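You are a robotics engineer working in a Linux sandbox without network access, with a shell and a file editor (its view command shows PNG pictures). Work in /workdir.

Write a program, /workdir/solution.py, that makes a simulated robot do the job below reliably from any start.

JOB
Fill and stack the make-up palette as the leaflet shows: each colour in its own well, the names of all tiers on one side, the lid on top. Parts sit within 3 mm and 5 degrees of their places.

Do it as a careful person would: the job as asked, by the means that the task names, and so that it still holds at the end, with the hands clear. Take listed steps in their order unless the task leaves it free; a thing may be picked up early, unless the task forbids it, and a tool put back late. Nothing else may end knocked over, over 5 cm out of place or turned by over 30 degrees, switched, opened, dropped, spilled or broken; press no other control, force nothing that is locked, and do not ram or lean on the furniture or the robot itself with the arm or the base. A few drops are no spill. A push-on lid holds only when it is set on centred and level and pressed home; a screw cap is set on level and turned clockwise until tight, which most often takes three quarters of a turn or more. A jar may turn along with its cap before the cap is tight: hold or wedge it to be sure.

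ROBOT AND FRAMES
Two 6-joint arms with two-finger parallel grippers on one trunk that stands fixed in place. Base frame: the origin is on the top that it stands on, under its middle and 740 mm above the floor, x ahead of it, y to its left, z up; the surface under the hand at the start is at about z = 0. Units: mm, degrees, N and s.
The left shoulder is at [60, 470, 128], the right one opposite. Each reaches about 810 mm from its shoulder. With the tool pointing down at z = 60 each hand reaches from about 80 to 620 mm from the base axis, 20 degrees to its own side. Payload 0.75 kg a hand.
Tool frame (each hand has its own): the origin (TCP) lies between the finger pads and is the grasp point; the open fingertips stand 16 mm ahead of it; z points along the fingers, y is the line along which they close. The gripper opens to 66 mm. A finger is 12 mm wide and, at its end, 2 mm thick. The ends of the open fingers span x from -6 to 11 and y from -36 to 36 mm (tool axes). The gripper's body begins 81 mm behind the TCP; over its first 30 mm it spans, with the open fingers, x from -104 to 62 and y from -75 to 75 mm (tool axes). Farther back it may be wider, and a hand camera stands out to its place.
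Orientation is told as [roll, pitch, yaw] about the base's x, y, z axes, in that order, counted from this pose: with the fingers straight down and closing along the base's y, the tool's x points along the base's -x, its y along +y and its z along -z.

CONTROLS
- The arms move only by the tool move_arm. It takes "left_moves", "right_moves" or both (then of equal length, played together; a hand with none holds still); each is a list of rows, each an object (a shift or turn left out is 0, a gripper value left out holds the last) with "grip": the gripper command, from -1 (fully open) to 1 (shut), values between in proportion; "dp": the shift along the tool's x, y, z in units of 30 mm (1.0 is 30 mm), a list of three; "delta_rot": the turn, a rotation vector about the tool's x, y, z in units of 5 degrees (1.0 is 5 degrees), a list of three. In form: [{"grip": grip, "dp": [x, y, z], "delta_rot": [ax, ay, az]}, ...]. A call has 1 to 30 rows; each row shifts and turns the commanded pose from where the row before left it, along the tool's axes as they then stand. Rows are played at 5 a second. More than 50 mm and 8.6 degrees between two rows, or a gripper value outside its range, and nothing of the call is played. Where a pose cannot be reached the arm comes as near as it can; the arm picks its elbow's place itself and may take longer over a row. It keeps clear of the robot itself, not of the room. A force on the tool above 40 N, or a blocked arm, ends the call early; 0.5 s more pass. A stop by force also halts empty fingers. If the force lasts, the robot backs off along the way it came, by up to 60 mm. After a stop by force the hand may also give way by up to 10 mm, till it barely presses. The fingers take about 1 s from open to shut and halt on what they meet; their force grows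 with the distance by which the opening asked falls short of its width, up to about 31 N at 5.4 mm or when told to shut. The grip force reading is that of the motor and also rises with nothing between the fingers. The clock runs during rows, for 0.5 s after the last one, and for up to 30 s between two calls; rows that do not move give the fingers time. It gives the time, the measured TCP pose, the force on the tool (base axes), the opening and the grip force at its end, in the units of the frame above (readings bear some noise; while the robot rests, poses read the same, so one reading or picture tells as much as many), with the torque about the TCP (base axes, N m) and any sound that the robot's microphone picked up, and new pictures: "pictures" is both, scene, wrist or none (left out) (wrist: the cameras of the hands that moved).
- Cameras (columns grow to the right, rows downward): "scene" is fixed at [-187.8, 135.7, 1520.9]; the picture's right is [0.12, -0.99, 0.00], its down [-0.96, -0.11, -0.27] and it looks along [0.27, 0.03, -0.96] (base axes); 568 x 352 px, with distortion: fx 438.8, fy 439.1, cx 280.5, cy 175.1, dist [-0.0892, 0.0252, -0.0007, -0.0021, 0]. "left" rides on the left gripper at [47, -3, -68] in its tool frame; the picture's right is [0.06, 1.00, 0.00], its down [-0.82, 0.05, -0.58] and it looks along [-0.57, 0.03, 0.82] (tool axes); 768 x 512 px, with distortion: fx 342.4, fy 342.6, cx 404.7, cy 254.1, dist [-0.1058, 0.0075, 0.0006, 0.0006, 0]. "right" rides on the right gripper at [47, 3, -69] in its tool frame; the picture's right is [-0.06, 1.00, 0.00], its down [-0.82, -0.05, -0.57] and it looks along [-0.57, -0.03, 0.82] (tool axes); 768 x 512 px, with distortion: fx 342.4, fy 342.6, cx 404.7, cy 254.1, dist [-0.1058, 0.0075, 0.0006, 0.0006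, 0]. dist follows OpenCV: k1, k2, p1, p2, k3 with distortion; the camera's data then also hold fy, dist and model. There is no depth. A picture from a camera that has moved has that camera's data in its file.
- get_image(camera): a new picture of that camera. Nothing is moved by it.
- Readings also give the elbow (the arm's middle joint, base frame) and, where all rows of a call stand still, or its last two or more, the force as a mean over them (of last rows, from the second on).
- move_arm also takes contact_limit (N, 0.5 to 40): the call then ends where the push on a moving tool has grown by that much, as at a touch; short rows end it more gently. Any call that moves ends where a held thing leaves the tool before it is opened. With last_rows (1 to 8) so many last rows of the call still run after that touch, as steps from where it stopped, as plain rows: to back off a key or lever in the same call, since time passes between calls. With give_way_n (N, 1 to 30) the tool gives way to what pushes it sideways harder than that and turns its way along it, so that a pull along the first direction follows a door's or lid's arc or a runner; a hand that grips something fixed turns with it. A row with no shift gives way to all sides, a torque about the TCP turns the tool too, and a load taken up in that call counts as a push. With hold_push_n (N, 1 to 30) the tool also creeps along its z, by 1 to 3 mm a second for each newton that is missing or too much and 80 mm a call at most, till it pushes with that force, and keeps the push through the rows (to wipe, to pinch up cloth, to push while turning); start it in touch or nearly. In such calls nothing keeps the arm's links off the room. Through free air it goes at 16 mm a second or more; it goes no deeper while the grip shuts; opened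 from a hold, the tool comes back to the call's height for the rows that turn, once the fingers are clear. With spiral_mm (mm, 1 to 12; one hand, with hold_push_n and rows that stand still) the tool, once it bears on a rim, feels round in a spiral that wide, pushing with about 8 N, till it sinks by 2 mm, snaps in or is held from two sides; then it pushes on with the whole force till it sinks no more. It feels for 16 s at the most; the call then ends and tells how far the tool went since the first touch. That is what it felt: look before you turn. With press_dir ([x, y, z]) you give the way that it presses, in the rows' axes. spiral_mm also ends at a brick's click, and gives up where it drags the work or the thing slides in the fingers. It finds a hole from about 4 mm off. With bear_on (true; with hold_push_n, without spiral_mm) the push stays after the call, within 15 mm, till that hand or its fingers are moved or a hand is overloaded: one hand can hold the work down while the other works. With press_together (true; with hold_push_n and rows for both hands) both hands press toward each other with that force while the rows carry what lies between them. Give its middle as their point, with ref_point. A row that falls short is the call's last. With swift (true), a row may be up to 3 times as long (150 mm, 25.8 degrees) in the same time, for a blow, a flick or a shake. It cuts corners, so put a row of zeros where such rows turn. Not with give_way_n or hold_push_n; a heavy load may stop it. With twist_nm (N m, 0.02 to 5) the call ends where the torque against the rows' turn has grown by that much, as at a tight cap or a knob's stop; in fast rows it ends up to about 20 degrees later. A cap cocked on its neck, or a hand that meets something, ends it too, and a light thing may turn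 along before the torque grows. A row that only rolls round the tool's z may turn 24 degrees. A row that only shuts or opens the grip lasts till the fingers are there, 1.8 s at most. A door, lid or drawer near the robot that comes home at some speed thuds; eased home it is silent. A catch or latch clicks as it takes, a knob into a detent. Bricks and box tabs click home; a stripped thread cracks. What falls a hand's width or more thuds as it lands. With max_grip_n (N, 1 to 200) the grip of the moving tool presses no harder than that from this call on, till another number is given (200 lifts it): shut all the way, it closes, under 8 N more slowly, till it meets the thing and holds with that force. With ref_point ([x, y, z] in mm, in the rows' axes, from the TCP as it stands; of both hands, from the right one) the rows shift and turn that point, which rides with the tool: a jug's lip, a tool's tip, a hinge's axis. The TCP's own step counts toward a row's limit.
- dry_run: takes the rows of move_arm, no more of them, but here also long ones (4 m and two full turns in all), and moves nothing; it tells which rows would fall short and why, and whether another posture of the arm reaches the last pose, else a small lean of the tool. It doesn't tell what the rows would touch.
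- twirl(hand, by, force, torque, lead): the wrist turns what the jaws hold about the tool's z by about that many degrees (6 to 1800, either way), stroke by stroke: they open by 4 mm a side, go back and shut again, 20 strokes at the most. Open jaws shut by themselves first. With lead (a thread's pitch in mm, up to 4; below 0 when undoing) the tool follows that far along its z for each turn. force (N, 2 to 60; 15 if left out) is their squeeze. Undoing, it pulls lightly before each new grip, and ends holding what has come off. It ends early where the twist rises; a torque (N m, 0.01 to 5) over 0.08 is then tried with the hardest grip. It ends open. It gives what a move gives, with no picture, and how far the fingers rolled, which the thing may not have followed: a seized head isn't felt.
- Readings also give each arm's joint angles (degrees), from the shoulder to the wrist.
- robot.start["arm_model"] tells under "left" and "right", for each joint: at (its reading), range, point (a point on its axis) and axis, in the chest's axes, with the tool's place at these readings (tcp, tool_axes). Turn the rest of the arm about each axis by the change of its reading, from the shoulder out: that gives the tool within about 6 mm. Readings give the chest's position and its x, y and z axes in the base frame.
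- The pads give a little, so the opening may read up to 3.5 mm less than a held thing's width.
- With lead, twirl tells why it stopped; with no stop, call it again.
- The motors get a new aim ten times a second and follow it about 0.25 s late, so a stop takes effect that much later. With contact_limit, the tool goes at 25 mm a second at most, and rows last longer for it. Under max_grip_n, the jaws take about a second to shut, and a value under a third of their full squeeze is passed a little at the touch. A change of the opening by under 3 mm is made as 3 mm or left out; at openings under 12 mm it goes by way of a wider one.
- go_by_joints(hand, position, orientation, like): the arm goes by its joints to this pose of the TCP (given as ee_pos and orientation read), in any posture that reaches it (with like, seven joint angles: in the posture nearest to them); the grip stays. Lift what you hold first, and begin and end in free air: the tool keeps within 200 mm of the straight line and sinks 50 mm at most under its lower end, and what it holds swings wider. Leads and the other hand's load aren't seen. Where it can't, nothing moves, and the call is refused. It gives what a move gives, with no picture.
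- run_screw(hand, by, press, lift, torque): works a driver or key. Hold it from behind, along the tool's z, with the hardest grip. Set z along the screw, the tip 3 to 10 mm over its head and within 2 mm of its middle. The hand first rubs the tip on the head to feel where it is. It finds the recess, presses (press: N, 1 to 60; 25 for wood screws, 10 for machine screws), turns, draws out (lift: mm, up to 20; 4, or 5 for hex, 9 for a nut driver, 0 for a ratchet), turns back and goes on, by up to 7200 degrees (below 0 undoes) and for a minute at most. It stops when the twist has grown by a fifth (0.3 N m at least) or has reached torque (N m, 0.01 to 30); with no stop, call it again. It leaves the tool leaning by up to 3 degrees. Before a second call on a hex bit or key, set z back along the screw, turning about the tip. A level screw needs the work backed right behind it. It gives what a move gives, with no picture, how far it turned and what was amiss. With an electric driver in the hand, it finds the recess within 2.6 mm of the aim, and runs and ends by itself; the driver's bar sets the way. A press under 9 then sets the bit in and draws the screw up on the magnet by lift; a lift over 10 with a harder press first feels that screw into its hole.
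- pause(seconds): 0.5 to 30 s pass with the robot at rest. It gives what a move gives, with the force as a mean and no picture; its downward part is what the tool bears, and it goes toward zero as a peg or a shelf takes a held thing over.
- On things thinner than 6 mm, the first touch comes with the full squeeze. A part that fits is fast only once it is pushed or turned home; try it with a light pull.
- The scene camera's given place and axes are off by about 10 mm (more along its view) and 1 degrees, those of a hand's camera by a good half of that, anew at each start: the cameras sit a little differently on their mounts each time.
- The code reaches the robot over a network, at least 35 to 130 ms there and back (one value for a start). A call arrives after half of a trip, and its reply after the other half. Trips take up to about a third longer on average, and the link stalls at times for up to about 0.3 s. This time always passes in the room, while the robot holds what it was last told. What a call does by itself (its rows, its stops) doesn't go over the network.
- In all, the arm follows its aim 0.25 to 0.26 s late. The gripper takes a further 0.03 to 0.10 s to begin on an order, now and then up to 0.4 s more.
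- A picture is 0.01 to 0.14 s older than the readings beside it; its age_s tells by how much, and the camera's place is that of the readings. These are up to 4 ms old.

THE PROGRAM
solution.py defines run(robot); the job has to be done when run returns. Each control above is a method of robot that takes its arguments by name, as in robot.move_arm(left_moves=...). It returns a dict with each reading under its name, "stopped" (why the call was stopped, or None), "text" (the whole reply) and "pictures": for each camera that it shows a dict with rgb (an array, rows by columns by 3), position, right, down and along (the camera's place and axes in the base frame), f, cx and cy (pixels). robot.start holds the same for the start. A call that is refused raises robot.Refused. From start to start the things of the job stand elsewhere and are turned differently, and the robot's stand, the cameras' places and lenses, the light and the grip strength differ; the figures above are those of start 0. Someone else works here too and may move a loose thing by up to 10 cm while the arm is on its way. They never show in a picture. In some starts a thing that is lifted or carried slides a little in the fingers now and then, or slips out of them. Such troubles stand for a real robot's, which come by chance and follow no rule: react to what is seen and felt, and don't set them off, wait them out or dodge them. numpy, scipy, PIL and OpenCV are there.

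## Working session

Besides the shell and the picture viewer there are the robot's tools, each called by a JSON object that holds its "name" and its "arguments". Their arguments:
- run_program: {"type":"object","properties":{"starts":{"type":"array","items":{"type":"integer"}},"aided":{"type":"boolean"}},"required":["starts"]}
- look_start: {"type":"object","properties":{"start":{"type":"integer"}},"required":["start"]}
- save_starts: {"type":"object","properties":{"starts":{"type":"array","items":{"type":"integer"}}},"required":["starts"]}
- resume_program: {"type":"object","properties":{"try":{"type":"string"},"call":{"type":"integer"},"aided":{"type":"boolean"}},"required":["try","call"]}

Start 0 reads:
time_s: 0.0
left_ee_pos: [346.6, 350.7, 308.9]
left_orientation: [0.2, 0.4, 0.0]
left_contact_force: [-0.2, -0.2, 0.0]
left_wrist_torque: [-0.01, -0.02, -0.02]
left_width: 66.0
left_grasp_force: 0.1
left_joint angles: [22.6, -7.2, 0.0, 82.6, 0.0, 105.1, 22.5]
left_elbow: [80.1, 461.9, 433.0]
right_ee_pos: [289.7, -13.4, 213.3]
right_orientation: [-0.8, 0.4, 0.0]
right_contact_force: [0.1, 1.0, -0.5]
right_wrist_torque: [0.01, 0.01, -0.01]
right_width: 66.0
right_grasp_force: 0.1
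right_joint angles: [63.3, 36.1, 0.0, 39.0, 0.0, 105.9, 63.2]
right_elbow: [160.9, -269.0, 335.0]
chest position: [0.1, -0.0, 128.1]
chest axes: [[1.0, -0.0004, 0.0], [0.0004, 1.0, 0.0], [0.0, 0.0, 1.0]]
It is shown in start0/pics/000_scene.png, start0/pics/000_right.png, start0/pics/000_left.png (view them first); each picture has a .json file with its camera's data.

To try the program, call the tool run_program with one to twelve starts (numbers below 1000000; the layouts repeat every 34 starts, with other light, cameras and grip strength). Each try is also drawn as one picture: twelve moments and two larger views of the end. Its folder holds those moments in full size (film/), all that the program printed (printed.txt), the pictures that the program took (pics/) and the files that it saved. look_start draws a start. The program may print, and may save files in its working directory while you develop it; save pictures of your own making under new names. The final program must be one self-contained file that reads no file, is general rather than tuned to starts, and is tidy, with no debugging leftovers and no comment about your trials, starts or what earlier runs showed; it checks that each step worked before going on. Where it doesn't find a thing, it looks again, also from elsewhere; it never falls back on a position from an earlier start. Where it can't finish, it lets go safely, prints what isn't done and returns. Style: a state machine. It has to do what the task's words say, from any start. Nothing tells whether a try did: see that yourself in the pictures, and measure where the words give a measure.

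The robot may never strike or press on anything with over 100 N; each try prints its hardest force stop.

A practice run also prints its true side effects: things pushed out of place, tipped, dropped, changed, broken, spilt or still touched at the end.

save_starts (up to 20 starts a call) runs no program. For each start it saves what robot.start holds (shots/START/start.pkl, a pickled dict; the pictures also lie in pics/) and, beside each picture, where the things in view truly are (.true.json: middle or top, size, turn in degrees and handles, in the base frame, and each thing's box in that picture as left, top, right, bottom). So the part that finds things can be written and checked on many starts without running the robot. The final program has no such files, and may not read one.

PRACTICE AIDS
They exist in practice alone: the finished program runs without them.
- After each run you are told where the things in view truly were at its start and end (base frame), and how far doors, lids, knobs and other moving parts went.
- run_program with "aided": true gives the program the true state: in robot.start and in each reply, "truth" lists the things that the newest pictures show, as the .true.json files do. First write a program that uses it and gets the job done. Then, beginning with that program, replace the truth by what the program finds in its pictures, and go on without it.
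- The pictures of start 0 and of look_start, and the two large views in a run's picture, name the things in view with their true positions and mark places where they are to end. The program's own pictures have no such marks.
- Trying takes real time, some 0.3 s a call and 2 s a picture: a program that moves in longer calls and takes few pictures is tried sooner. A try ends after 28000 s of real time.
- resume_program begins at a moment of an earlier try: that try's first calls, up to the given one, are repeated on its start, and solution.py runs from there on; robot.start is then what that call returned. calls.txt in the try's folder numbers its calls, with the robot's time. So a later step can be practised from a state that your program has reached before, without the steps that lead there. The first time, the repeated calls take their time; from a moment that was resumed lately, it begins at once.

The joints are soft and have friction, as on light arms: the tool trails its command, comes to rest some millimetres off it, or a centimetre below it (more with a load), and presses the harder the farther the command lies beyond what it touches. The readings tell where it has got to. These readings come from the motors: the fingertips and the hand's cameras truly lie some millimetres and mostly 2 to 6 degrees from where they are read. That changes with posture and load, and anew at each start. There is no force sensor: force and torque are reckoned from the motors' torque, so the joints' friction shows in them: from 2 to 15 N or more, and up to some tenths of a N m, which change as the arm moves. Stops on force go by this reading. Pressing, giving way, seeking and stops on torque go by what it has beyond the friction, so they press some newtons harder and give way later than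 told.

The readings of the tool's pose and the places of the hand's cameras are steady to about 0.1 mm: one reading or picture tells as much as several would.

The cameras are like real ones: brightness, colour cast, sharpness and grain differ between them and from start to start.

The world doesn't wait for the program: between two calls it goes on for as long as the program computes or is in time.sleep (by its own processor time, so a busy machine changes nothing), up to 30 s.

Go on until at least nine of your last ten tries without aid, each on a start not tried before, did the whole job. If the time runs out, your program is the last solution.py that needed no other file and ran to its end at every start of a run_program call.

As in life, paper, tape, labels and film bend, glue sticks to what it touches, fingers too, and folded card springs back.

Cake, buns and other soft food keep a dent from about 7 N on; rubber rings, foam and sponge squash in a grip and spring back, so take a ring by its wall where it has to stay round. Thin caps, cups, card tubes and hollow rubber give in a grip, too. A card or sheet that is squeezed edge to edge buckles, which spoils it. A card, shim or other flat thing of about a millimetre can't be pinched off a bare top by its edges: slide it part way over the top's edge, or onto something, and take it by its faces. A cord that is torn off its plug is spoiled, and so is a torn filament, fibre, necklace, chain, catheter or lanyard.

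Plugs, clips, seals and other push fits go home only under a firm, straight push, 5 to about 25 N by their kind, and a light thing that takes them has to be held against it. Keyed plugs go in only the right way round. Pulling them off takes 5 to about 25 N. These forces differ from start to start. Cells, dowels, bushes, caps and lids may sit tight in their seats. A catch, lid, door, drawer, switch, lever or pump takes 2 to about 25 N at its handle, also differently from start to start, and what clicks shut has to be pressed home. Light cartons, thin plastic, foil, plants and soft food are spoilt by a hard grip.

```bash
cd /workdir; ls -laR . | head -50; cat start0/pics/*.json; nproc; python3 -V
```

```text
.:
total 16
drwxr-xr-x  4 agent agent 4096 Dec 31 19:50 .
drwxr-xr-x 22 root  root  4096 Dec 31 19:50 ..
drwxr-xr-x  2 agent agent 4096 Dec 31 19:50 pics
drwxr-xr-x  3 agent agent 4096 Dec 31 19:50 start0

./pics:
total 8
drwxr-xr-x 2 agent agent 4096 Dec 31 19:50 .
drwxr-xr-x 4 agent agent 4096 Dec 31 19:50 ..

./start0:
total 12
drwxr-xr-x 3 agent agent 4096 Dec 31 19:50 .
drwxr-xr-x 4 agent agent 4096 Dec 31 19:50 ..
drwxr-xr-x 2 agent agent 4096 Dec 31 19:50 pics

./start0/pics:
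total 1352
drwxr-xr-x 2 agent agent   4096 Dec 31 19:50 .
drwxr-xr-x 3 agent agent   4096 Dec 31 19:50 ..
-rw-r--r-- 1 agent agent    273 Jan  1  1970 000_left.json
-rw-r--r-- 1 agent agent 566646 Jan  1  1970 000_left.png
-rw-r--r-- 1 agent agent    274 Jan  1  1970 000_right.json
-rw-r--r-- 1 agent agent 510251 Jan  1  1970 000_right.png
-rw-r--r-- 1 agent agent    276 Jan  1  1970 000_scene.json
-rw-r--r-- 1 agent agent 279459 Jan  1  1970 000_scene.png
{"position": [301.4, 347.4, 376.3], "right": [-0.0601, 0.9982, 0.0055], "down": [0.8205, 0.0463, 0.5698], "along": [0.5685, 0.0388, -0.8218], "f": 342.4, "cx": 404.7, "cy": 254.1, "fy": 342.6, "dist": [-0.1058, 0.0075, 0.0006, 0.0006, 0], "model": "radial", "age_s": 0.081}{"position": [242.6, -9.2, 282.4], "right": [0.0585, 0.9982, -0.0138], "down": [0.8207, -0.0402, 0.5699], "along": [0.5684, -0.0446, -0.8216], "f": 342.4, "cx": 404.7, "cy": 254.1, "fy": 342.6, "dist": [-0.1058, 0.0075, 0.0006, 0.0006, 0], "model": "radial", "age_s": 0.097}{"position": [-187.8, 135.7, 1520.9], "right": [0.1182, -0.993, 0.0], "down": [-0.9556, -0.1137, -0.2718], "along": [0.2699, 0.0321, -0.9624], "f": 438.8, "cx": 280.5, "cy": 175.1, "fy": 439.1, "dist": [-0.0892, 0.0252, -0.0007, -0.0021, 0], "model": "radial", "age_s": 0.092}2
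Python 3.13.15
```

View /workdir/start0/pics/000_scene.png

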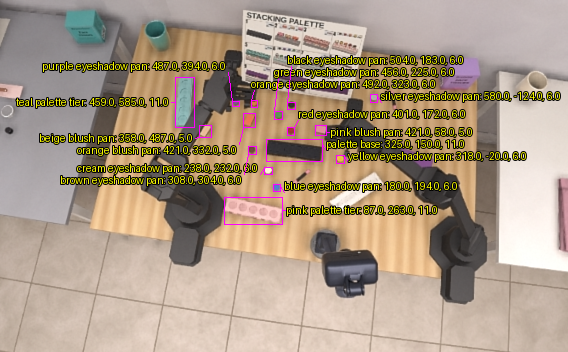

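View /workdir/start0/pics/000_right.png

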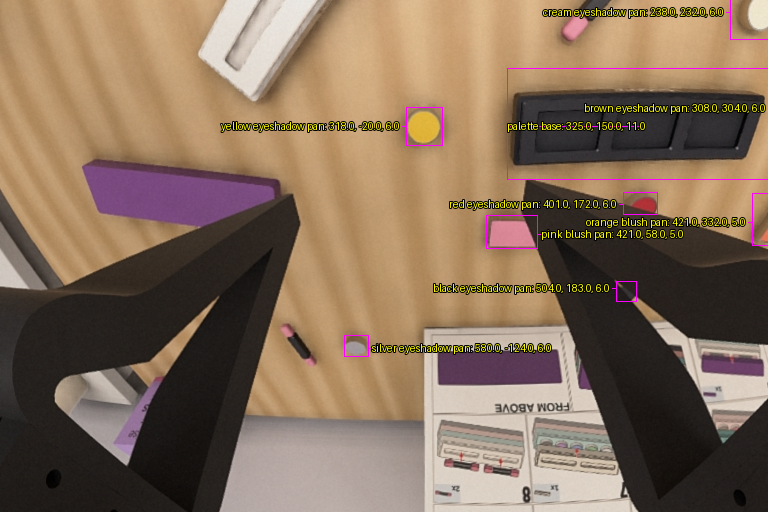

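View /workdir/start0/pics/000_left.png

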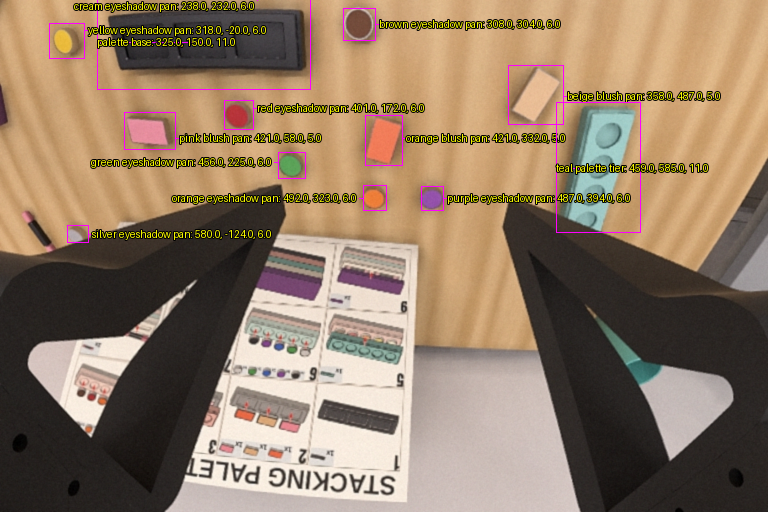

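{"name": "save_starts", "arguments": {"starts": [0,1,2,3,4,5,6,7,8,9,10,11,12,13,14,15,16,17,18,19]}}

```text
shots/0: start.pkl, pics/000_scene.true.json, pics/000_right.true.json, pics/000_left.true.json
shots/1: start.pkl, pics/000_scene.true.json, pics/000_right.true.json, pics/000_left.true.json
shots/2: start.pkl, pics/000_scene.true.json, pics/000_right.true.json, pics/000_left.true.json
shots/3: start.pkl, pics/000_scene.true.json, pics/000_right.true.json, pics/000_left.true.json
shots/4: start.pkl, pics/000_scene.true.json, pics/000_right.true.json, pics/000_left.true.json
shots/5: start.pkl, pics/000_scene.true.json, pics/000_right.true.json, pics/000_left.true.json
shots/6: start.pkl, pics/000_scene.true.json, pics/000_right.true.json, pics/000_left.true.json
shots/7: start.pkl, pics/000_scene.true.json, pics/000_right.true.json, pics/000_left.true.json
shots/8: start.pkl, pics/000_scene.true.json, pics/000_right.true.json, pics/000_left.true.json
shots/9: start.pkl, pics/000_scene.true.json, pics/000_right.true.json, pics/000_left.true.json
shots/10: start.pkl, pics/000_scene.true.json, pics/000_right.true.json, pics/000_left.true.json
shots/11: start.pkl, pics/000_scene.true.json, pics/000_right.true.json, pics/000_left.true.json
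shots/12: start.pkl, pics/000_scene.true.json, pics/000_right.true.json, pics/000_left.true.json
shots/13: start.pkl, pics/000_scene.true.json, pics/000_right.true.json, pics/000_left.true.json
shots/14: start.pkl, pics/000_scene.true.json, pics/000_right.true.json, pics/000_left.true.json
shots/15: start.pkl, pics/000_scene.true.json, pics/000_right.true.json, pics/000_left.true.json
shots/16: start.pkl, pics/000_scene.true.json, pics/000_right.true.json, pics/000_left.true.json
shots/17: start.pkl, pics/000_scene.true.json, pics/000_right.true.json, pics/000_left.true.json
shots/18: start.pkl, pics/000_scene.true.json, pics/000_right.true.json, pics/000_left.true.json
shots/19: start.pkl, pics/000_scene.true.json, pics/000_right.true.json, pics/000_left.true.json
```

{"name": "look_start", "arguments": {"start": 1}}

```text
time_s: 0.0
left_ee_pos: [326.8, 391.3, 259.0]
left_orientation: [0.2, 0.4, 0.0]
left_contact_force: [0.6, 0.5, 0.7]
left_wrist_torque: [-0.02, 0.03, -0.01]
left_width: 66.0
left_grasp_force: 0.1
left_joint angles: [16.5, -14.8, 0.0, 99.9, -0.1, 95.4, 16.4]
left_elbow: [41.9, 474.9, 433.2]
right_ee_pos: [396.0, -469.8, 204.4]
right_orientation: [-0.1, 0.6, -0.1]
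right_contact_force: [-0.4, 0.2, 0.4]
right_wrist_torque: [0.01, 0.01, 0.0]
right_width: 66.0
right_grasp_force: 0.0
right_joint angles: [0.1, -3.8, 0.0, 99.1, -0.1, 85.4, 0.1]
right_elbow: [99.0, -470.1, 430.9]
chest position: [0.1, -0.0, 128.2]
chest axes: [[1.0, 0.0, 0.0], [0.0, 1.0, 0.0], [0.0, 0.0, 1.0]]
pictures: runs/002_start1/pics/000_scene.png, runs/002_start1/pics/000_right.png, runs/002_start1/pics/000_left.png
```

{"name": "save_starts", "arguments": {"starts": [20,21,22,23,24,25,26,27,28,29,30,31,32,33]}}

```text
shots/20: start.pkl, pics/000_scene.true.json, pics/000_right.true.json, pics/000_left.true.json
shots/21: start.pkl, pics/000_scene.true.json, pics/000_right.true.json, pics/000_left.true.json
shots/22: start.pkl, pics/000_scene.true.json, pics/000_right.true.json, pics/000_left.true.json
shots/23: start.pkl, pics/000_scene.true.json, pics/000_right.true.json, pics/000_left.true.json
shots/24: start.pkl, pics/000_scene.true.json, pics/000_right.true.json, pics/000_left.true.json
shots/25: start.pkl, pics/000_scene.true.json, pics/000_right.true.json, pics/000_left.true.json
shots/26: start.pkl, pics/000_scene.true.json, pics/000_right.true.json, pics/000_left.true.json
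shots/27: start.pkl, pics/000_scene.true.json, pics/000_right.true.json, pics/000_left.true.json
shots/28: start.pkl, pics/000_scene.true.json, pics/000_right.true.json, pics/000_left.true.json
shots/29: start.pkl, pics/000_scene.true.json, pics/000_right.true.json, pics/000_left.true.json
shots/30: start.pkl, pics/000_scene.true.json, pics/000_right.true.json, pics/000_left.true.json
shots/31: start.pkl, pics/000_scene.true.json, pics/000_right.true.json, pics/000_left.true.json
shots/32: start.pkl, pics/000_scene.true.json, pics/000_right.true.json, pics/000_left.true.json
shots/33: start.pkl, pics/000_scene.true.json, pics/000_right.true.json, pics/000_left.true.json
```

```bash
cd /workdir; ls shots/0 shots/0/pics; cat shots/0/pics/000_scene.true.json; echo; python3 -c "
import pickle
d=pickle.load(open('shots/0/start.pkl','rb'))
for k,v in d.items():
    if k=='pictures':
        for c,p in v.items(): print(c,{a:(b if a!='rgb' else b.shape) for a,b in p.items()})
    else: print(k,repr(v))
"
```

```text
shots/0:
pics
start.pkl

shots/0/pics:
000_left.json
000_left.png
000_left.true.json
000_right.json
000_right.png
000_right.true.json
000_scene.json
000_scene.png
000_scene.true.json
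{"time_s": 0.0, "things": [{"name": "palette base", "centre": [325.0, 150.0, 11.0], "size": [200.0, 54.0, 21.0], "yaw": -90.0, "tilt": 0, "foot_top_z": [0.0, 21.0], "box": [266, 139, 322, 161]}, {"name": "pink blush pan", "centre": [421.0, 58.0, 5.0], "size": [48.0, 30.0, 11.0], "yaw": -94.0, "tilt": 0, "foot_top_z": [0.0, 11.0], "box": [315, 125, 326, 135]}, {"name": "beige blush pan", "centre": [358.0, 487.0, 5.0], "size": [48.0, 30.0, 11.0], "yaw": -21.0, "tilt": 0, "foot_top_z": [0.0, 11.0], "box": [199, 125, 211, 137]}, {"name": "orange blush pan", "centre": [421.0, 332.0, 5.0], "size": [48.0, 30.0, 11.0], "yaw": -13.0, "tilt": 0, "foot_top_z": [0.0, 11.0], "box": [243, 113, 255, 127]}, {"name": "pink palette tier", "centre": [87.0, 263.0, 11.0], "size": [200.0, 54.0, 21.0], "yaw": 86.0, "tilt": 0, "foot_top_z": [0.0, 21.0], "box": [224, 197, 282, 224]}, {"name": "cream eyeshadow pan", "centre": [238.0, 232.0, 6.0], "size": [27.0, 27.0, 11.0], "yaw": -121.0, "tilt": 0, "foot_top_z": [0.0, 11.0], "box": [264, 167, 272, 174]}, {"name": "yellow eyeshadow pan", "centre": [318.0, -20.0, 6.0], "size": [27.0, 27.0, 11.0], "yaw": 106.0, "tilt": 0, "foot_top_z": [0.0, 11.0], "box": [336, 155, 344, 163]}, {"name": "orange eyeshadow pan", "centre": [492.0, 323.0, 6.0], "size": [27.0, 27.0, 11.0], "yaw": 14.0, "tilt": 0, "foot_top_z": [0.0, 11.0], "box": [251, 100, 257, 107]}, {"name": "red eyeshadow pan", "centre": [401.0, 172.0, 6.0], "size": [27.0, 27.0, 11.0], "yaw": 44.0, "tilt": 0, "foot_top_z": [0.0, 11.0], "box": [287, 127, 294, 135]}, {"name": "brown eyeshadow pan", "centre": [308.0, 304.0, 6.0], "size": [27.0, 27.0, 11.0], "yaw": -12.0, "tilt": 0, "foot_top_z": [0.0, 11.0], "box": [248, 146, 256, 154]}, {"name": "teal palette tier", "centre": [459.0, 585.0, 11.0], "size":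 [200.0, 54.0, 21.0], "yaw": -172.0, "tilt": 0, "foot_top_z": [0.0, 21.0], "box": [175, 77, 194, 127]}, {"name": "silver eyeshadow pan", "centre": [580.0, -124.0, 6.0], "size": [27.0, 27.0, 11.0], "yaw": 35.0, "tilt": 0, "foot_top_z": [0.0, 11.0], "box": [370, 94, 377, 102]}, {"name": "green eyeshadow pan", "centre": [456.0, 225.0, 6.0], "size": [27.0, 27.0, 11.0], "yaw": -2.0, "tilt": 0, "foot_top_z": [0.0, 11.0], "box": [274, 111, 282, 119]}, {"name": "blue eyeshadow pan", "centre": [180.0, 194.0, 6.0], "size": [27.0, 27.0, 11.0], "yaw": -141.0, "tilt": 0, "foot_top_z": [0.0, 11.0], "box": [273, 184, 280, 191]}, {"name": "purple eyeshadow pan", "centre": [487.0, 394.0, 6.0], "size": [27.0, 27.0, 11.0], "yaw": 154.0, "tilt": 0, "foot_top_z": [0.0, 11.0], "box": [232, 101, 239, 106]}, {"name": "black eyeshadow pan", "centre": [504.0, 183.0, 6.0], "size": [27.0, 27.0, 11.0], "yaw": -21.0, "tilt": 0, "foot_top_z": [0.0, 11.0], "box": [287, 102, 295, 109]}]}
stopped None
text 'time_s: 0.0\nleft_ee_pos: [346.6, 350.7, 308.9]\nleft_orientation: [0.2, 0.4, 0.0]\nleft_contact_force: [-0.2, -0.2, 0.0]\nleft_wrist_torque: [-0.01, -0.02, -0.02]\nleft_width: 66.0\nleft_grasp_force: 0.1\nleft_joint angles: [22.6, -7.2, 0.0, 82.6, 0.0, 105.1, 22.5]\nleft_elbow: [80.1, 461.9, 433.0]\nright_ee_pos: [289.7, -13.4, 213.3]\nright_orientation: [-0.8, 0.4, 0.0]\nright_contact_force: [0.1, 1.0, -0.5]\nright_wrist_torque: [0.01, 0.01, -0.01]\nright_width: 66.0\nright_grasp_force: 0.1\nright_joint angles: [63.3, 36.1, 0.0, 39.0, 0.0, 105.9, 63.2]\nright_elbow: [160.9, -269.0, 335.0]\nchest position: [0.1, -0.0, 128.1]\nchest axes: [[1.0, -0.0004, 0.0], [0.0004, 1.0, 0.0], [0.0, 0.0, 1.0]]'
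time_s 0.0
left_ee_pos [346.6, 350.7, 308.9]
left_orientation [0.2, 0.4, 0.0]
left_contact_force [-0.2, -0.2, 0.0]
left_wrist_torque [-0.01, -0.02, -0.02]
left_width 66.0
left_grasp_force 0.1
left_joint angles [22.6, -7.2, 0.0, 82.6, 0.0, 105.1, 22.5]
left_elbow [80.1, 461.9, 433.0]
right_ee_pos [289.7, -13.4, 213.3]
right_orientation [-0.8, 0.4, 0.0]
right_contact_force [0.1, 1.0, -0.5]
right_wrist_torque [0.01, 0.01, -0.01]
right_width 66.0
right_grasp_force 0.1
right_joint angles [63.3, 36.1, 0.0, 39.0, 0.0, 105.9, 63.2]
right_elbow [160.9, -269.0, 335.0]
chest position [0.1, -0.0, 128.1]
chest axes [[1.0, -0.0004, 0.0], [0.0004, 1.0, 0.0], [0.0, 0.0, 1.0]]
scene {'position': array([-187.8,  135.7, 1520.9]), 'right': array([ 0.1182, -0.993 ,  0.    ]), 'down': array([-0.9556, -0.1137, -0.2718]), 'along': array([ 0.2699,  0.0321, -0.9624]), 'f': 438.8, 'cx': 280.5, 'cy': 175.1, 'fy': 439.1, 'dist': array([-0.0892,  0.0252, -0.0007, -0.0021,  0.    ]), 'model': 'radial', 'age_s': 0.092, 'rgb': (352, 568, 3)}
right {'position': array([242.6,  -9.2, 282.4]), 'right': array([ 0.0585,  0.9982, -0.0138]), 'down': array([ 0.8207, -0.0402,  0.5699]), 'along': array([ 0.5684, -0.0446, -0.8216]), 'f': 342.4, 'cx': 404.7, 'cy': 254.1, 'fy': 342.6, 'dist': array([-0.1058,  0.0075,  0.0006,  0.0006,  0.    ]), 'model': 'radial', 'age_s': 0.097, 'rgb': (512, 768, 3)}
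left {'position': array([301.4, 347.4, 376.3]), 'right': array([-0.0601,  0.9982,  0.0055]), 'down': array([0.8205, 0.0463, 0.5698]), 'along': array([ 0.5685,  0.0388, -0.8218]), 'f': 342.4, 'cx': 404.7, 'cy': 254.1, 'fy': 342.6, 'dist': array([-0.1058,  0.0075,  0.0006,  0.0006,  0.    ]), 'model': 'radial', 'age_s': 0.081, 'rgb': (512, 768, 3)}
arm_model {'left': {'at': [22.58, -7.17, 0.0, 82.56, -0.05, 105.11, 22.54], 'range': [[-175.0, 175.0], [-104.0, 70.0], [0.0, 0.0], [2.0, 178.0], [-175.0, 175.0], [-105.0, 126.0], [-175.0, 175.0]], 'point': [[60.0, 470.0, -48.0], [60.0, 470.0, 0.0], [60.0, 470.0, 0.0], [80.0, 461.7, 305.1], [258.7, 387.4, 355.6], [348.0, 350.2, 380.8], [347.2, 350.7, 276.1]], 'axis': [[0.0, 0.0, -1.0], [0.3839, 0.9234, 0.0], [0.0, 0.0, 0.0], [0.3839, 0.9234, 0.0], [-0.8935, 0.3715, -0.2523], [0.3837, 0.9234, 0.0008], [0.0078, -0.0041, 1.0]], 'slides': [False, False, False, False, False, False, False], 'tcp': [346.5, 351.1, 181.1], 'tool_axes': [[-1.0, -0.0004, 0.007], [-0.0004, 1.0, 0.0041], [-0.007, 0.0041, -1.0]]}, 'right': {'at': [63.3, 36.06, 0.0, 38.98, 0.03, 105.9, 63.21], 'range': [[-175.0, 175.0], [-104.0, 70.0], [0.0, 0.0], [2.0, 178.0], [-175.0, 175.0], [-105.0, 126.0], [-175.0, 175.0]], 'point': [[60.0, -470.0, -48.0], [60.0, -470.0, 0.0], [60.0, -470.0, 0.0], [161.0, -269.2, 207.5], [247.8, -96.6, 259.1], [291.2, -10.3, 285.0], [290.4, -11.8, 180.2]], 'axis': [[0.0, 0.0, 1.0], [-0.8934, 0.4493, 0.0], [0.0, 0.0, 0.0], [-0.8934, 0.4493, 0.0], [0.434, 0.8631, 0.2582], [-0.8935, 0.4491, 0.0006], [-0.0079, -0.0144, -0.9999]], 'slides': [False, False, False, False, False, False, False], 'tcp': [289.7, -13.2, 85.2], 'tool_axes': [[-1.0, -0.0008, 0.0071], [-0.0009, 0.9999, -0.0144], [-0.0071, -0.0144, -0.9999]]}}
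```

View /workdir/runs/002_start1/pics/000_scene.png

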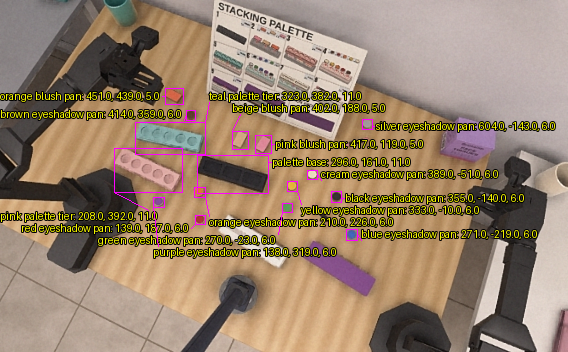

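```bash
cd /workdir; mkdir -p v; python3 -c "
import cv2,numpy as np
for k in range(0,34,6):
    ims=[cv2.imread(f'shots/{i}/pics/000_scene.png') for i in range(k,min(k+6,34))]
    print([i.shape for i in ims])
    while len(ims)<6: ims.append(np.zeros_like(ims[0]))
    ims=[cv2.resize(i,(852,528),interpolation=cv2.INTER_CUBIC) for i in ims]
    cv2.imwrite(f'v/sc{k}.png',np.vstack([np.hstack(ims[j:j+2]) for j in (0,2,4)]))
"
python3 -c "
import json,pickle,numpy as np
for i in range(34):
    d=pickle.load(open(f'/workdir/shots/{i}/start.pkl','rb'))
    th={}
    for c in ['scene','left','right']:
        for t in json.load(open(f'/workdir/shots/{i}/pics/000_{c}.true.json'))['things']: th[t['name']]=t
    p=d['pictures']['scene']
    print(i,len(th),p['position'],p['f'],d['left_ee_pos'],d['right_ee_pos'], th['palette base']['centre'],th['palette base']['yaw'], d['pictures']['left']['f'],d['pictures']['left']['rgb'].shape)
"
```

```text
[(352, 568, 3), (352, 568, 3), (352, 568, 3), (352, 568, 3), (352, 568, 3), (352, 568, 3)]
[(352, 568, 3), (352, 568, 3), (352, 568, 3), (352, 568, 3), (352, 568, 3), (352, 568, 3)]
[(352, 568, 3), (352, 568, 3), (352, 568, 3), (352, 568, 3), (352, 568, 3), (352, 568, 3)]
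[(352, 568, 3), (352, 568, 3), (352, 568, 3), (352, 568, 3), (352, 568, 3), (352, 568, 3)]
[(352, 568, 3), (352, 568, 3), (352, 568, 3), (352, 568, 3), (352, 568, 3), (352, 568, 3)]
[(352, 568, 3), (352, 568, 3), (352, 568, 3), (352, 568, 3)]
0 16 [-187.8  135.7 1520.9] 438.8 [346.6, 350.7, 308.9] [289.7, -13.4, 213.3] [325.0, 150.0, 11.0] -90.0 342.4 (512, 768, 3)
1 16 [  26.1  -91.6 1114.2] 396.9 [326.8, 391.3, 259.0] [396.0, -469.8, 204.4] [296.0, 161.0, 11.0] -83.0 342.4 (512, 768, 3)
2 16 [ 107.3  247.2 1058. ] 339.8 [327.5, 135.1, 272.8] [325.1, -139.4, 243.1] [353.0, 26.0, 11.0] 88.0 342.4 (512, 768, 3)
3 16 [ -43.7  -37.7 1488.9] 438.8 [345.6, 295.3, 239.0] [396.0, -469.6, 204.5] [221.0, 118.0, 11.0] -5.0 342.4 (512, 768, 3)
4 16 [  42.1 -563.9 1014.4] 382.1 [320.8, 367.1, 253.2] [395.9, -469.8, 204.8] [151.0, 126.0, 11.0] -3.0 342.4 (512, 768, 3)
5 16 [  74.3  -19.2 1070.6] 355.6 [331.5, 124.0, 215.7] [378.4, -178.5, 215.2] [311.0, -62.0, 11.0] -94.0 342.4 (512, 768, 3)
6 16 [ -41.8   18.9 1046.8] 350.1 [343.0, 89.0, 214.9] [293.5, -197.8, 301.7] [197.0, -57.0, 11.0] -132.0 342.4 (512, 768, 3)
7 16 [ -81.   -13.4 1054.7] 397.5 [350.9, 48.6, 212.9] [300.0, -188.9, 284.2] [320.0, -37.0, 11.0] -92.0 342.4 (512, 768, 3)
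8 16 [-167.2 -271.8 1383.7] 438.8 [370.1, 195.6, 216.6] [348.3, -63.3, 215.1] [283.0, 30.0, 11.0] 85.0 342.4 (512, 768, 3)
9 16 [-111.6 -521.6  912.7] 407.4 [353.5, 396.9, 249.7] [395.8, -470.4, 204.5] [299.0, 73.0, 11.0] -108.0 342.4 (512, 768, 3)
10 16 [ -17.7 -131.9 1439.8] 438.8 [290.0, 10.9, 215.2] [286.9, -208.0, 284.0] [213.0, -37.0, 11.0] 6.0 342.4 (512, 768, 3)
11 16 [ 136.1  350.3 1061.4] 349.3 [283.8, 213.1, 301.6] [289.5, -14.9, 213.8] [329.0, 53.0, 11.0] -94.0 342.4 (512, 768, 3)
12 16 [ 116.4 -205.3 1033.6] 363.3 [320.9, 269.9, 296.6] [290.2, -3.3, 213.6] [364.0, 56.0, 11.0] -90.0 342.4 (512, 768, 3)
13 16 [-131.1  -19.3 1182.1] 427.7 [368.8, 402.6, 314.8] [396.0, -469.7, 205.2] [149.0, 226.0, 11.0] -66.0 342.4 (512, 768, 3)
14 16 [-134.9   95.9 1045.3] 310.0 [340.5, 97.9, 214.0] [314.1, -164.1, 240.7] [332.0, -59.0, 11.0] -89.0 342.4 (512, 768, 3)
15 16 [ 134.7 -196.8 1048.9] 343.8 [358.9, 215.3, 215.1] [343.4, -86.0, 214.5] [319.0, 85.0, 11.0] -86.0 342.4 (512, 768, 3)
16 16 [-167.7   29.4 1339.7] 438.8 [290.8, 201.9, 280.6] [340.8, -96.8, 243.8] [313.0, 84.0, 11.0] -95.0 342.4 (512, 768, 3)
17 16 [  97.4 -113.  1056.4] 332.7 [424.3, 307.7, 217.0] [342.9, -89.9, 216.0] [276.0, 88.0, 11.0] -172.0 342.4 (512, 768, 3)
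18 16 [  77.5  130.7 1058.8] 408.0 [339.2, 377.4, 334.0] [290.2, 7.5, 216.1] [310.0, 169.0, 11.0] -89.0 342.4 (512, 768, 3)
19 16 [  -8.4 -365.3 1365.7] 438.8 [289.2, 21.6, 215.4] [346.1, -384.4, 298.6] [292.0, -67.0, 11.0] -96.0 342.4 (512, 768, 3)
20 16 [   6.3  194.7 1074.5] 350.1 [351.3, 44.9, 213.5] [271.2, -228.6, 320.5] [275.0, 0.0, 11.0] -90.0 342.4 (512, 768, 3)
21 16 [  64.4   48.1 1096.8] 348.9 [361.1, 437.1, 255.1] [289.8, 0.6, 213.4] [256.0, 77.0, 11.0] -87.0 342.4 (512, 768, 3)
22 16 [  63.8 -147.2 1096.7] 356.3 [296.4, 367.1, 329.5] [395.9, -469.4, 204.5] [257.0, 172.0, 11.0] 13.0 342.4 (512, 768, 3)
23 16 [-2.005e+02 -1.400e+00  1.429e+03] 438.8 [382.4, 434.8, 249.9] [289.5, -21.3, 215.0] [332.0, 48.0, 11.0] 102.0 342.4 (512, 768, 3)
24 16 [ -50.5 -494.3 1429.5] 438.8 [392.2, 339.7, 217.6] [339.5, -99.6, 215.5] [203.0, 74.0, 11.0] 179.0 342.4 (512, 768, 3)
25 16 [-151.4   34.9 1050.6] 314.4 [340.2, 97.9, 214.8] [350.6, -229.0, 254.5] [226.0, -33.0, 11.0] 28.0 342.4 (512, 768, 3)
26 16 [  43.9  317.8 1079.7] 344.9 [296.0, 195.9, 295.7] [340.6, -97.7, 214.0] [329.0, 58.0, 11.0] -88.0 342.4 (512, 768, 3)
27 16 [ 112.8  120.7 1079.2] 321.8 [325.5, 140.9, 269.8] [343.0, -87.4, 214.2] [308.0, -49.0, 11.0] -94.0 342.4 (512, 768, 3)
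28 16 [ 109.6  -78.7 1133.9] 374.5 [292.6, 200.6, 281.8] [287.7, -36.1, 214.7] [265.0, -64.0, 11.0] 1.0 342.4 (512, 768, 3)
29 16 [ 137.8 -164.  1076.9] 372.1 [366.7, 201.8, 216.5] [321.1, -148.4, 243.7] [324.0, -65.0, 11.0] 8.0 342.4 (512, 768, 3)
30 16 [ -62.7  386.6 1460. ] 438.8 [354.4, 324.5, 296.8] [289.3, -19.6, 215.0] [172.0, 224.0, 11.0] 157.0 342.4 (512, 768, 3)
31 16 [-213.2 -640.6  718.9] 431.0 [313.5, 356.8, 324.0] [395.9, -469.3, 204.4] [325.0, 100.0, 11.0] -90.0 342.4 (512, 768, 3)
32 16 [ -36.6  -49.6 1398.6] 438.8 [325.5, 140.6, 215.8] [323.1, -146.2, 241.1] [325.0, 50.0, 11.0] -90.0 342.4 (512, 768, 3)
33 16 [ -43.5  210.4 1035.8] 306.4 [335.7, 250.9, 283.0] [338.9, -104.1, 214.4] [307.0, 83.0, 11.0] -83.0 342.4 (512, 768, 3)
```

View /workdir/v/sc0.png

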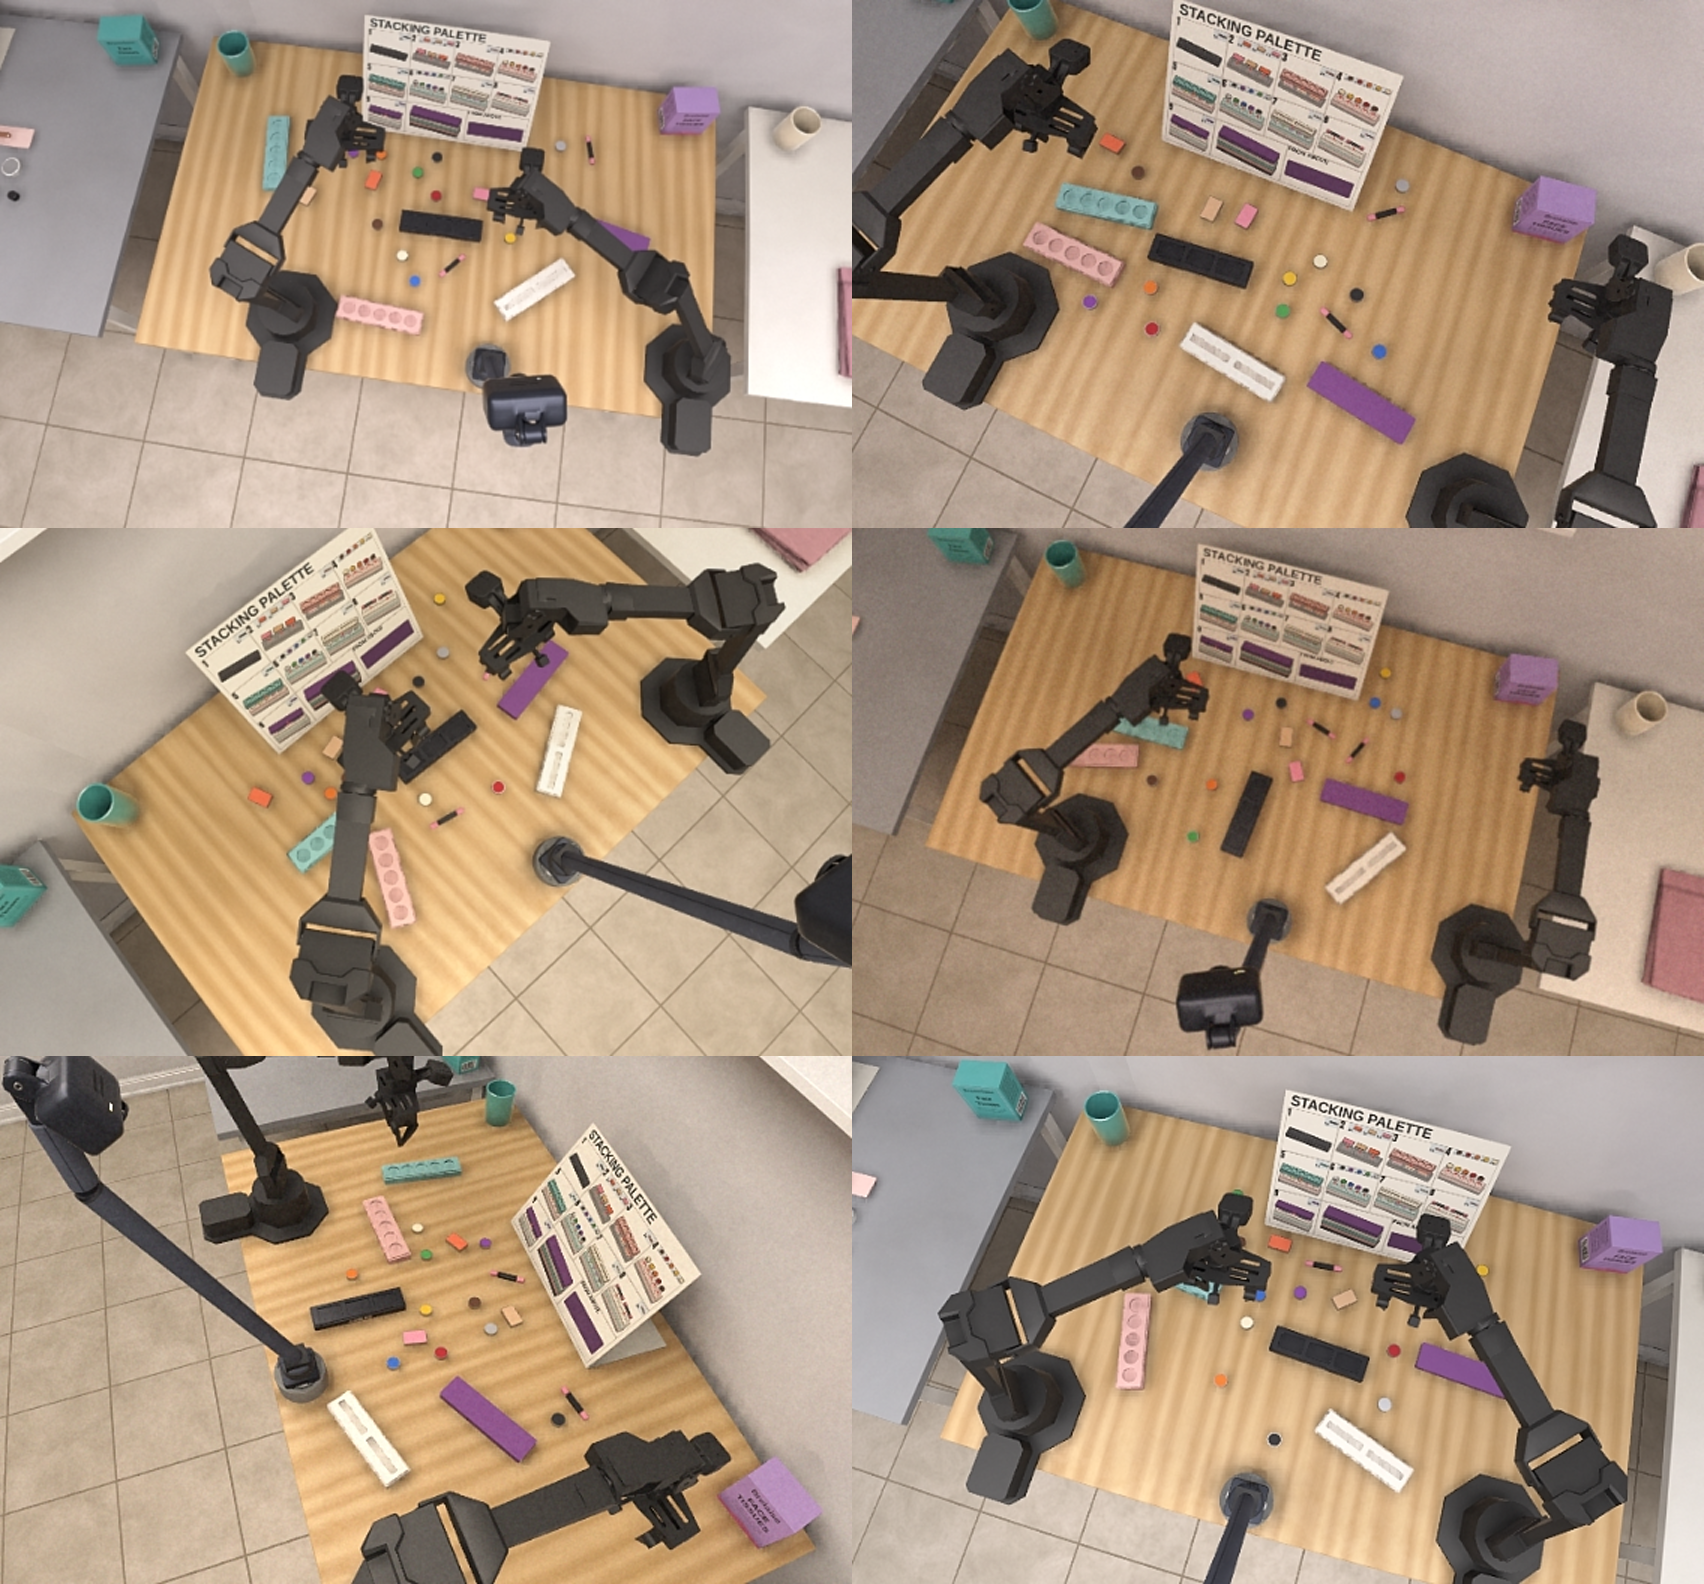

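View /workdir/v/sc6.png

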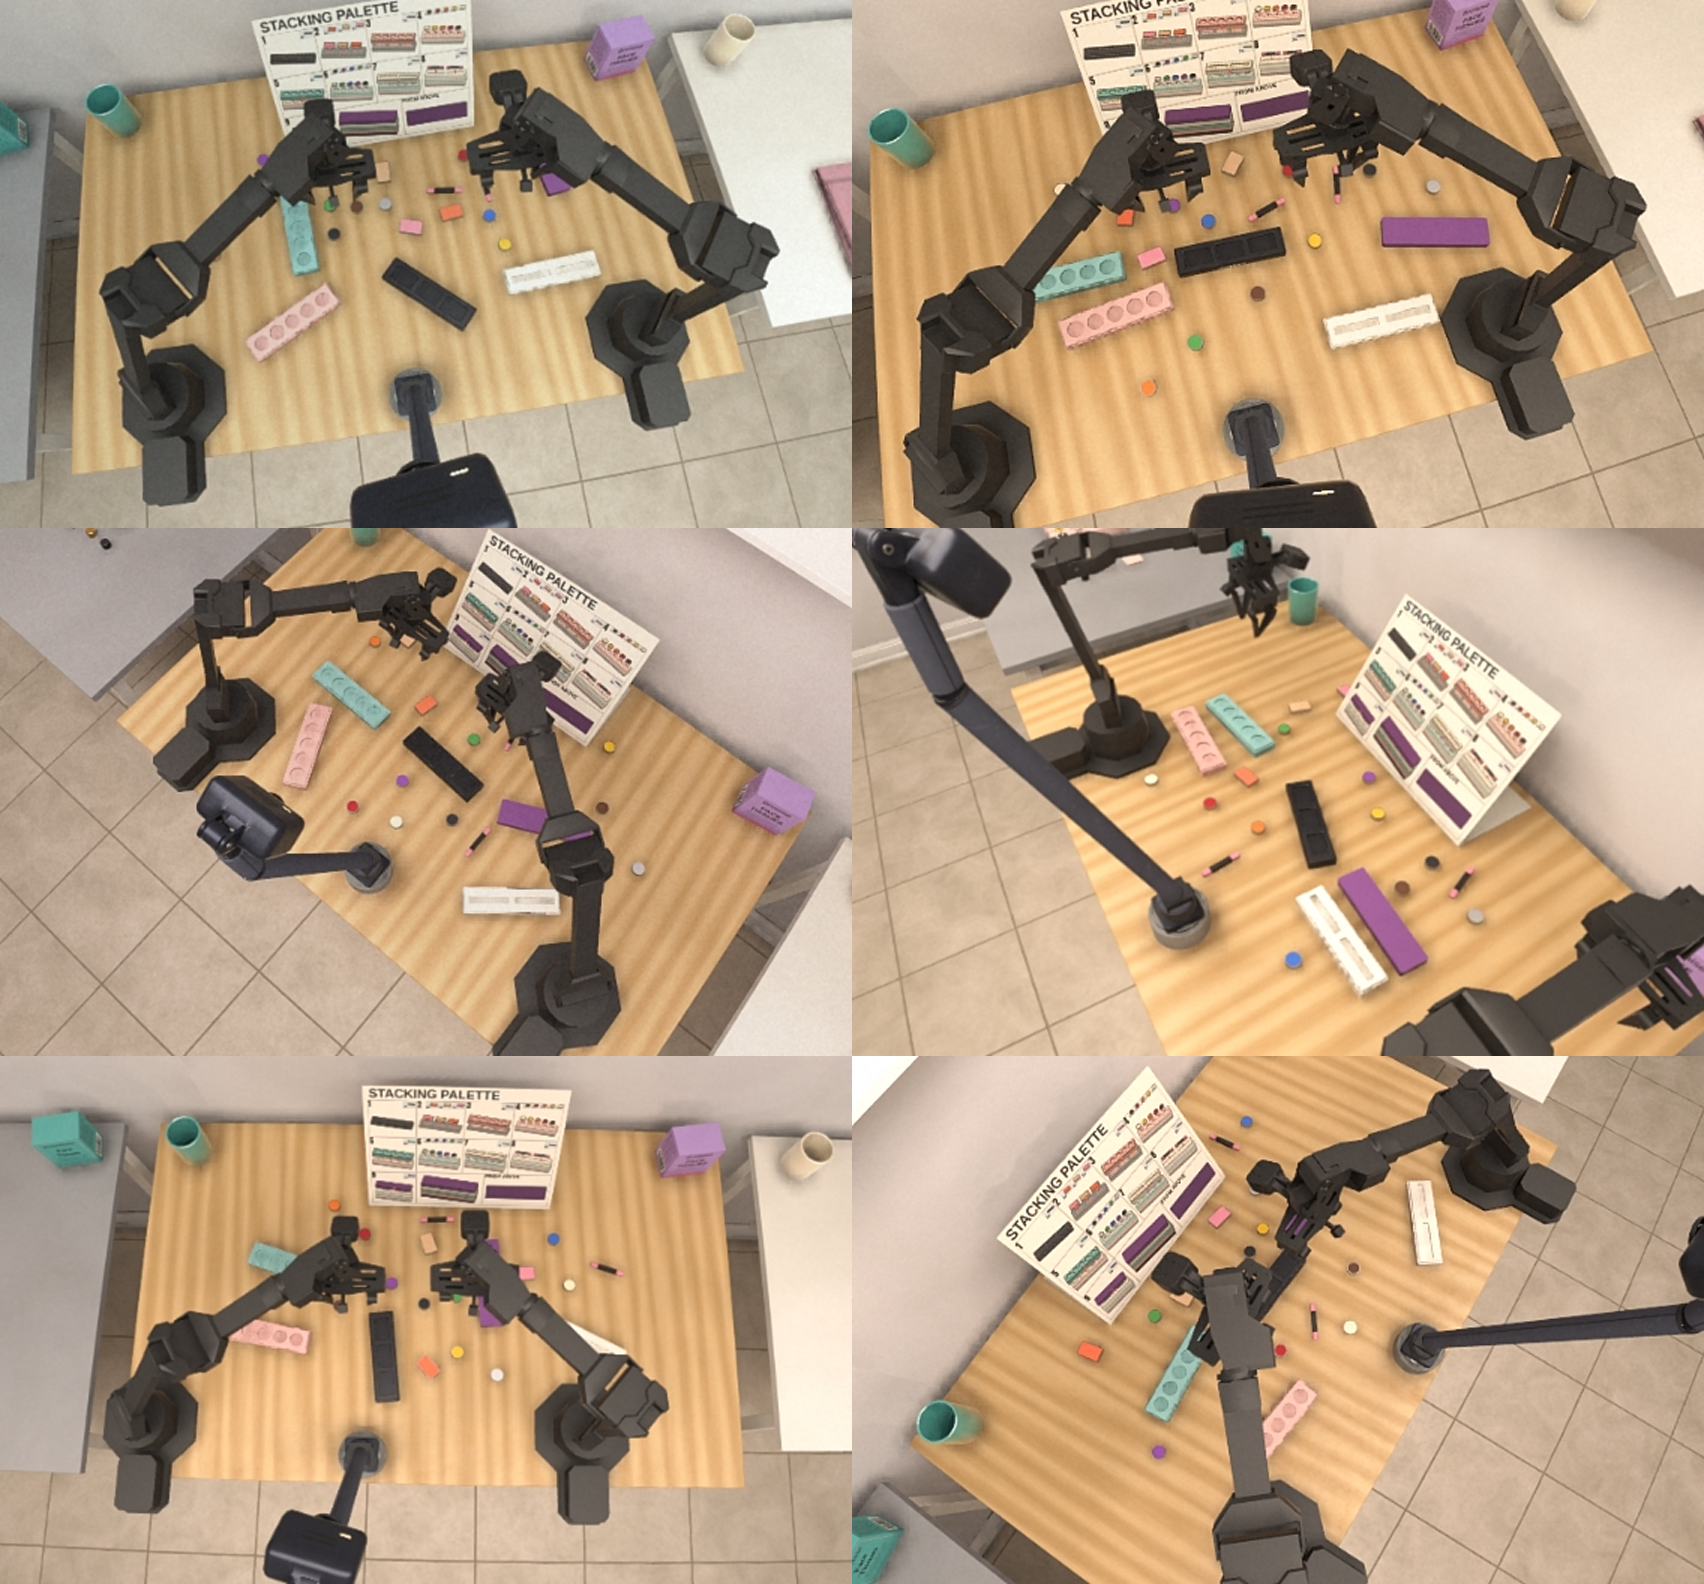

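```bash
cd /workdir; python3 -c "
import cv2,numpy as np
for k in range(0,34,6):
    ims=[cv2.rotate(cv2.imread(f'shots/{i}/pics/000_left.png'),cv2.ROTATE_180) for i in range(k,min(k+6,34))]
    while len(ims)<6: ims.append(np.zeros_like(ims[0]))
    cv2.imwrite(f'v/l{k}.png',np.vstack([np.hstack(ims[j:j+2]) for j in (0,2,4)]))
"
python3 -c "
import json,pickle,numpy as np
import collections
A=collections.defaultdict(list)
for i in range(34):
    th={}
    for c in ['scene','left','right']:
        for t in json.load(open(f'/workdir/shots/{i}/pics/000_{c}.true.json'))['things']: th[t['name']]=t
    for n,t in th.items(): A[n].append(t['centre'][:2]+[t['yaw']]+t['size']+[t['tilt']])
for n,a in A.items():
    a=np.array(a); print(n,len(a),a.min(0),a.max(0))
"
```

```text
palette base 34 [ 149.  -67. -172.  200.   54.   21.    0.] [364. 226. 179. 200.  54.  21.   0.]
pink blush pan 34 [ 143. -347. -167.   48.   30.   11.    0.] [576. 388. 175.  48.  30.  11.   0.]
beige blush pan 34 [ 179. -234. -175.   48.   30.   11.    0.] [603. 487. 179.  48.  30.  11.   0.]
orange blush pan 34 [  88. -134. -179.   48.   30.   11.    0.] [571. 443. 175.  48.  30.  11.   0.]
pink palette tier 34 [  81.  107. -172.  200.   54.   21.    0.] [458. 502. 179. 200.  54.  21.   0.]
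cream eyeshadow pan 33 [  77. -450. -159.   27.   27.   11.    0.] [530. 373. 173.  27.  27.  11.   0.]
yellow eyeshadow pan 34 [  82. -361. -156.   27.   27.   11.    0.] [648. 151. 176.  27.  27.  11.   0.]
orange eyeshadow pan 34 [ 115.    1. -174.   27.   27.   11.    0.] [565. 483. 155.  27.  27.  11.   0.]
red eyeshadow pan 34 [  82. -236. -174.   27.   27.   11.    0.] [574. 261. 176.  27.  27.  11.   0.]
brown eyeshadow pan 34 [ 116. -301. -171.   27.   27.   11.    0.] [606. 421. 178.  27.  27.  11.   0.]
teal palette tier 34 [ 214.  178. -175.  200.   54.   21.    0.] [459. 585. 171. 200.  54.  21.   0.]
silver eyeshadow pan 34 [  63. -472. -122.   27.   27.   11.    0.] [612.  77. 176.  27.  27.  11.   0.]
green eyeshadow pan 34 [ 116. -194. -167.   27.   27.   11.    0.] [613. 423. 177.  27.  27.  11.   0.]
blue eyeshadow pan 34 [ 129. -417. -167.   27.   27.   11.    0.] [597. 340. 164.  27.  27.  11.   0.]
purple eyeshadow pan 34 [  31.  -49. -173.   27.   27.   11.    0.] [618. 500. 171.  27.  27.  11.   0.]
black eyeshadow pan 34 [  81. -403. -179.   27.   27.   11.    0.] [504. 232. 178.  27.  27.  11.   0.]
white palette tier 1 [ 175. -177.  145.  200.   54.   21.    0.] [ 175. -177.  145.  200.   54.   21.    0.]
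```

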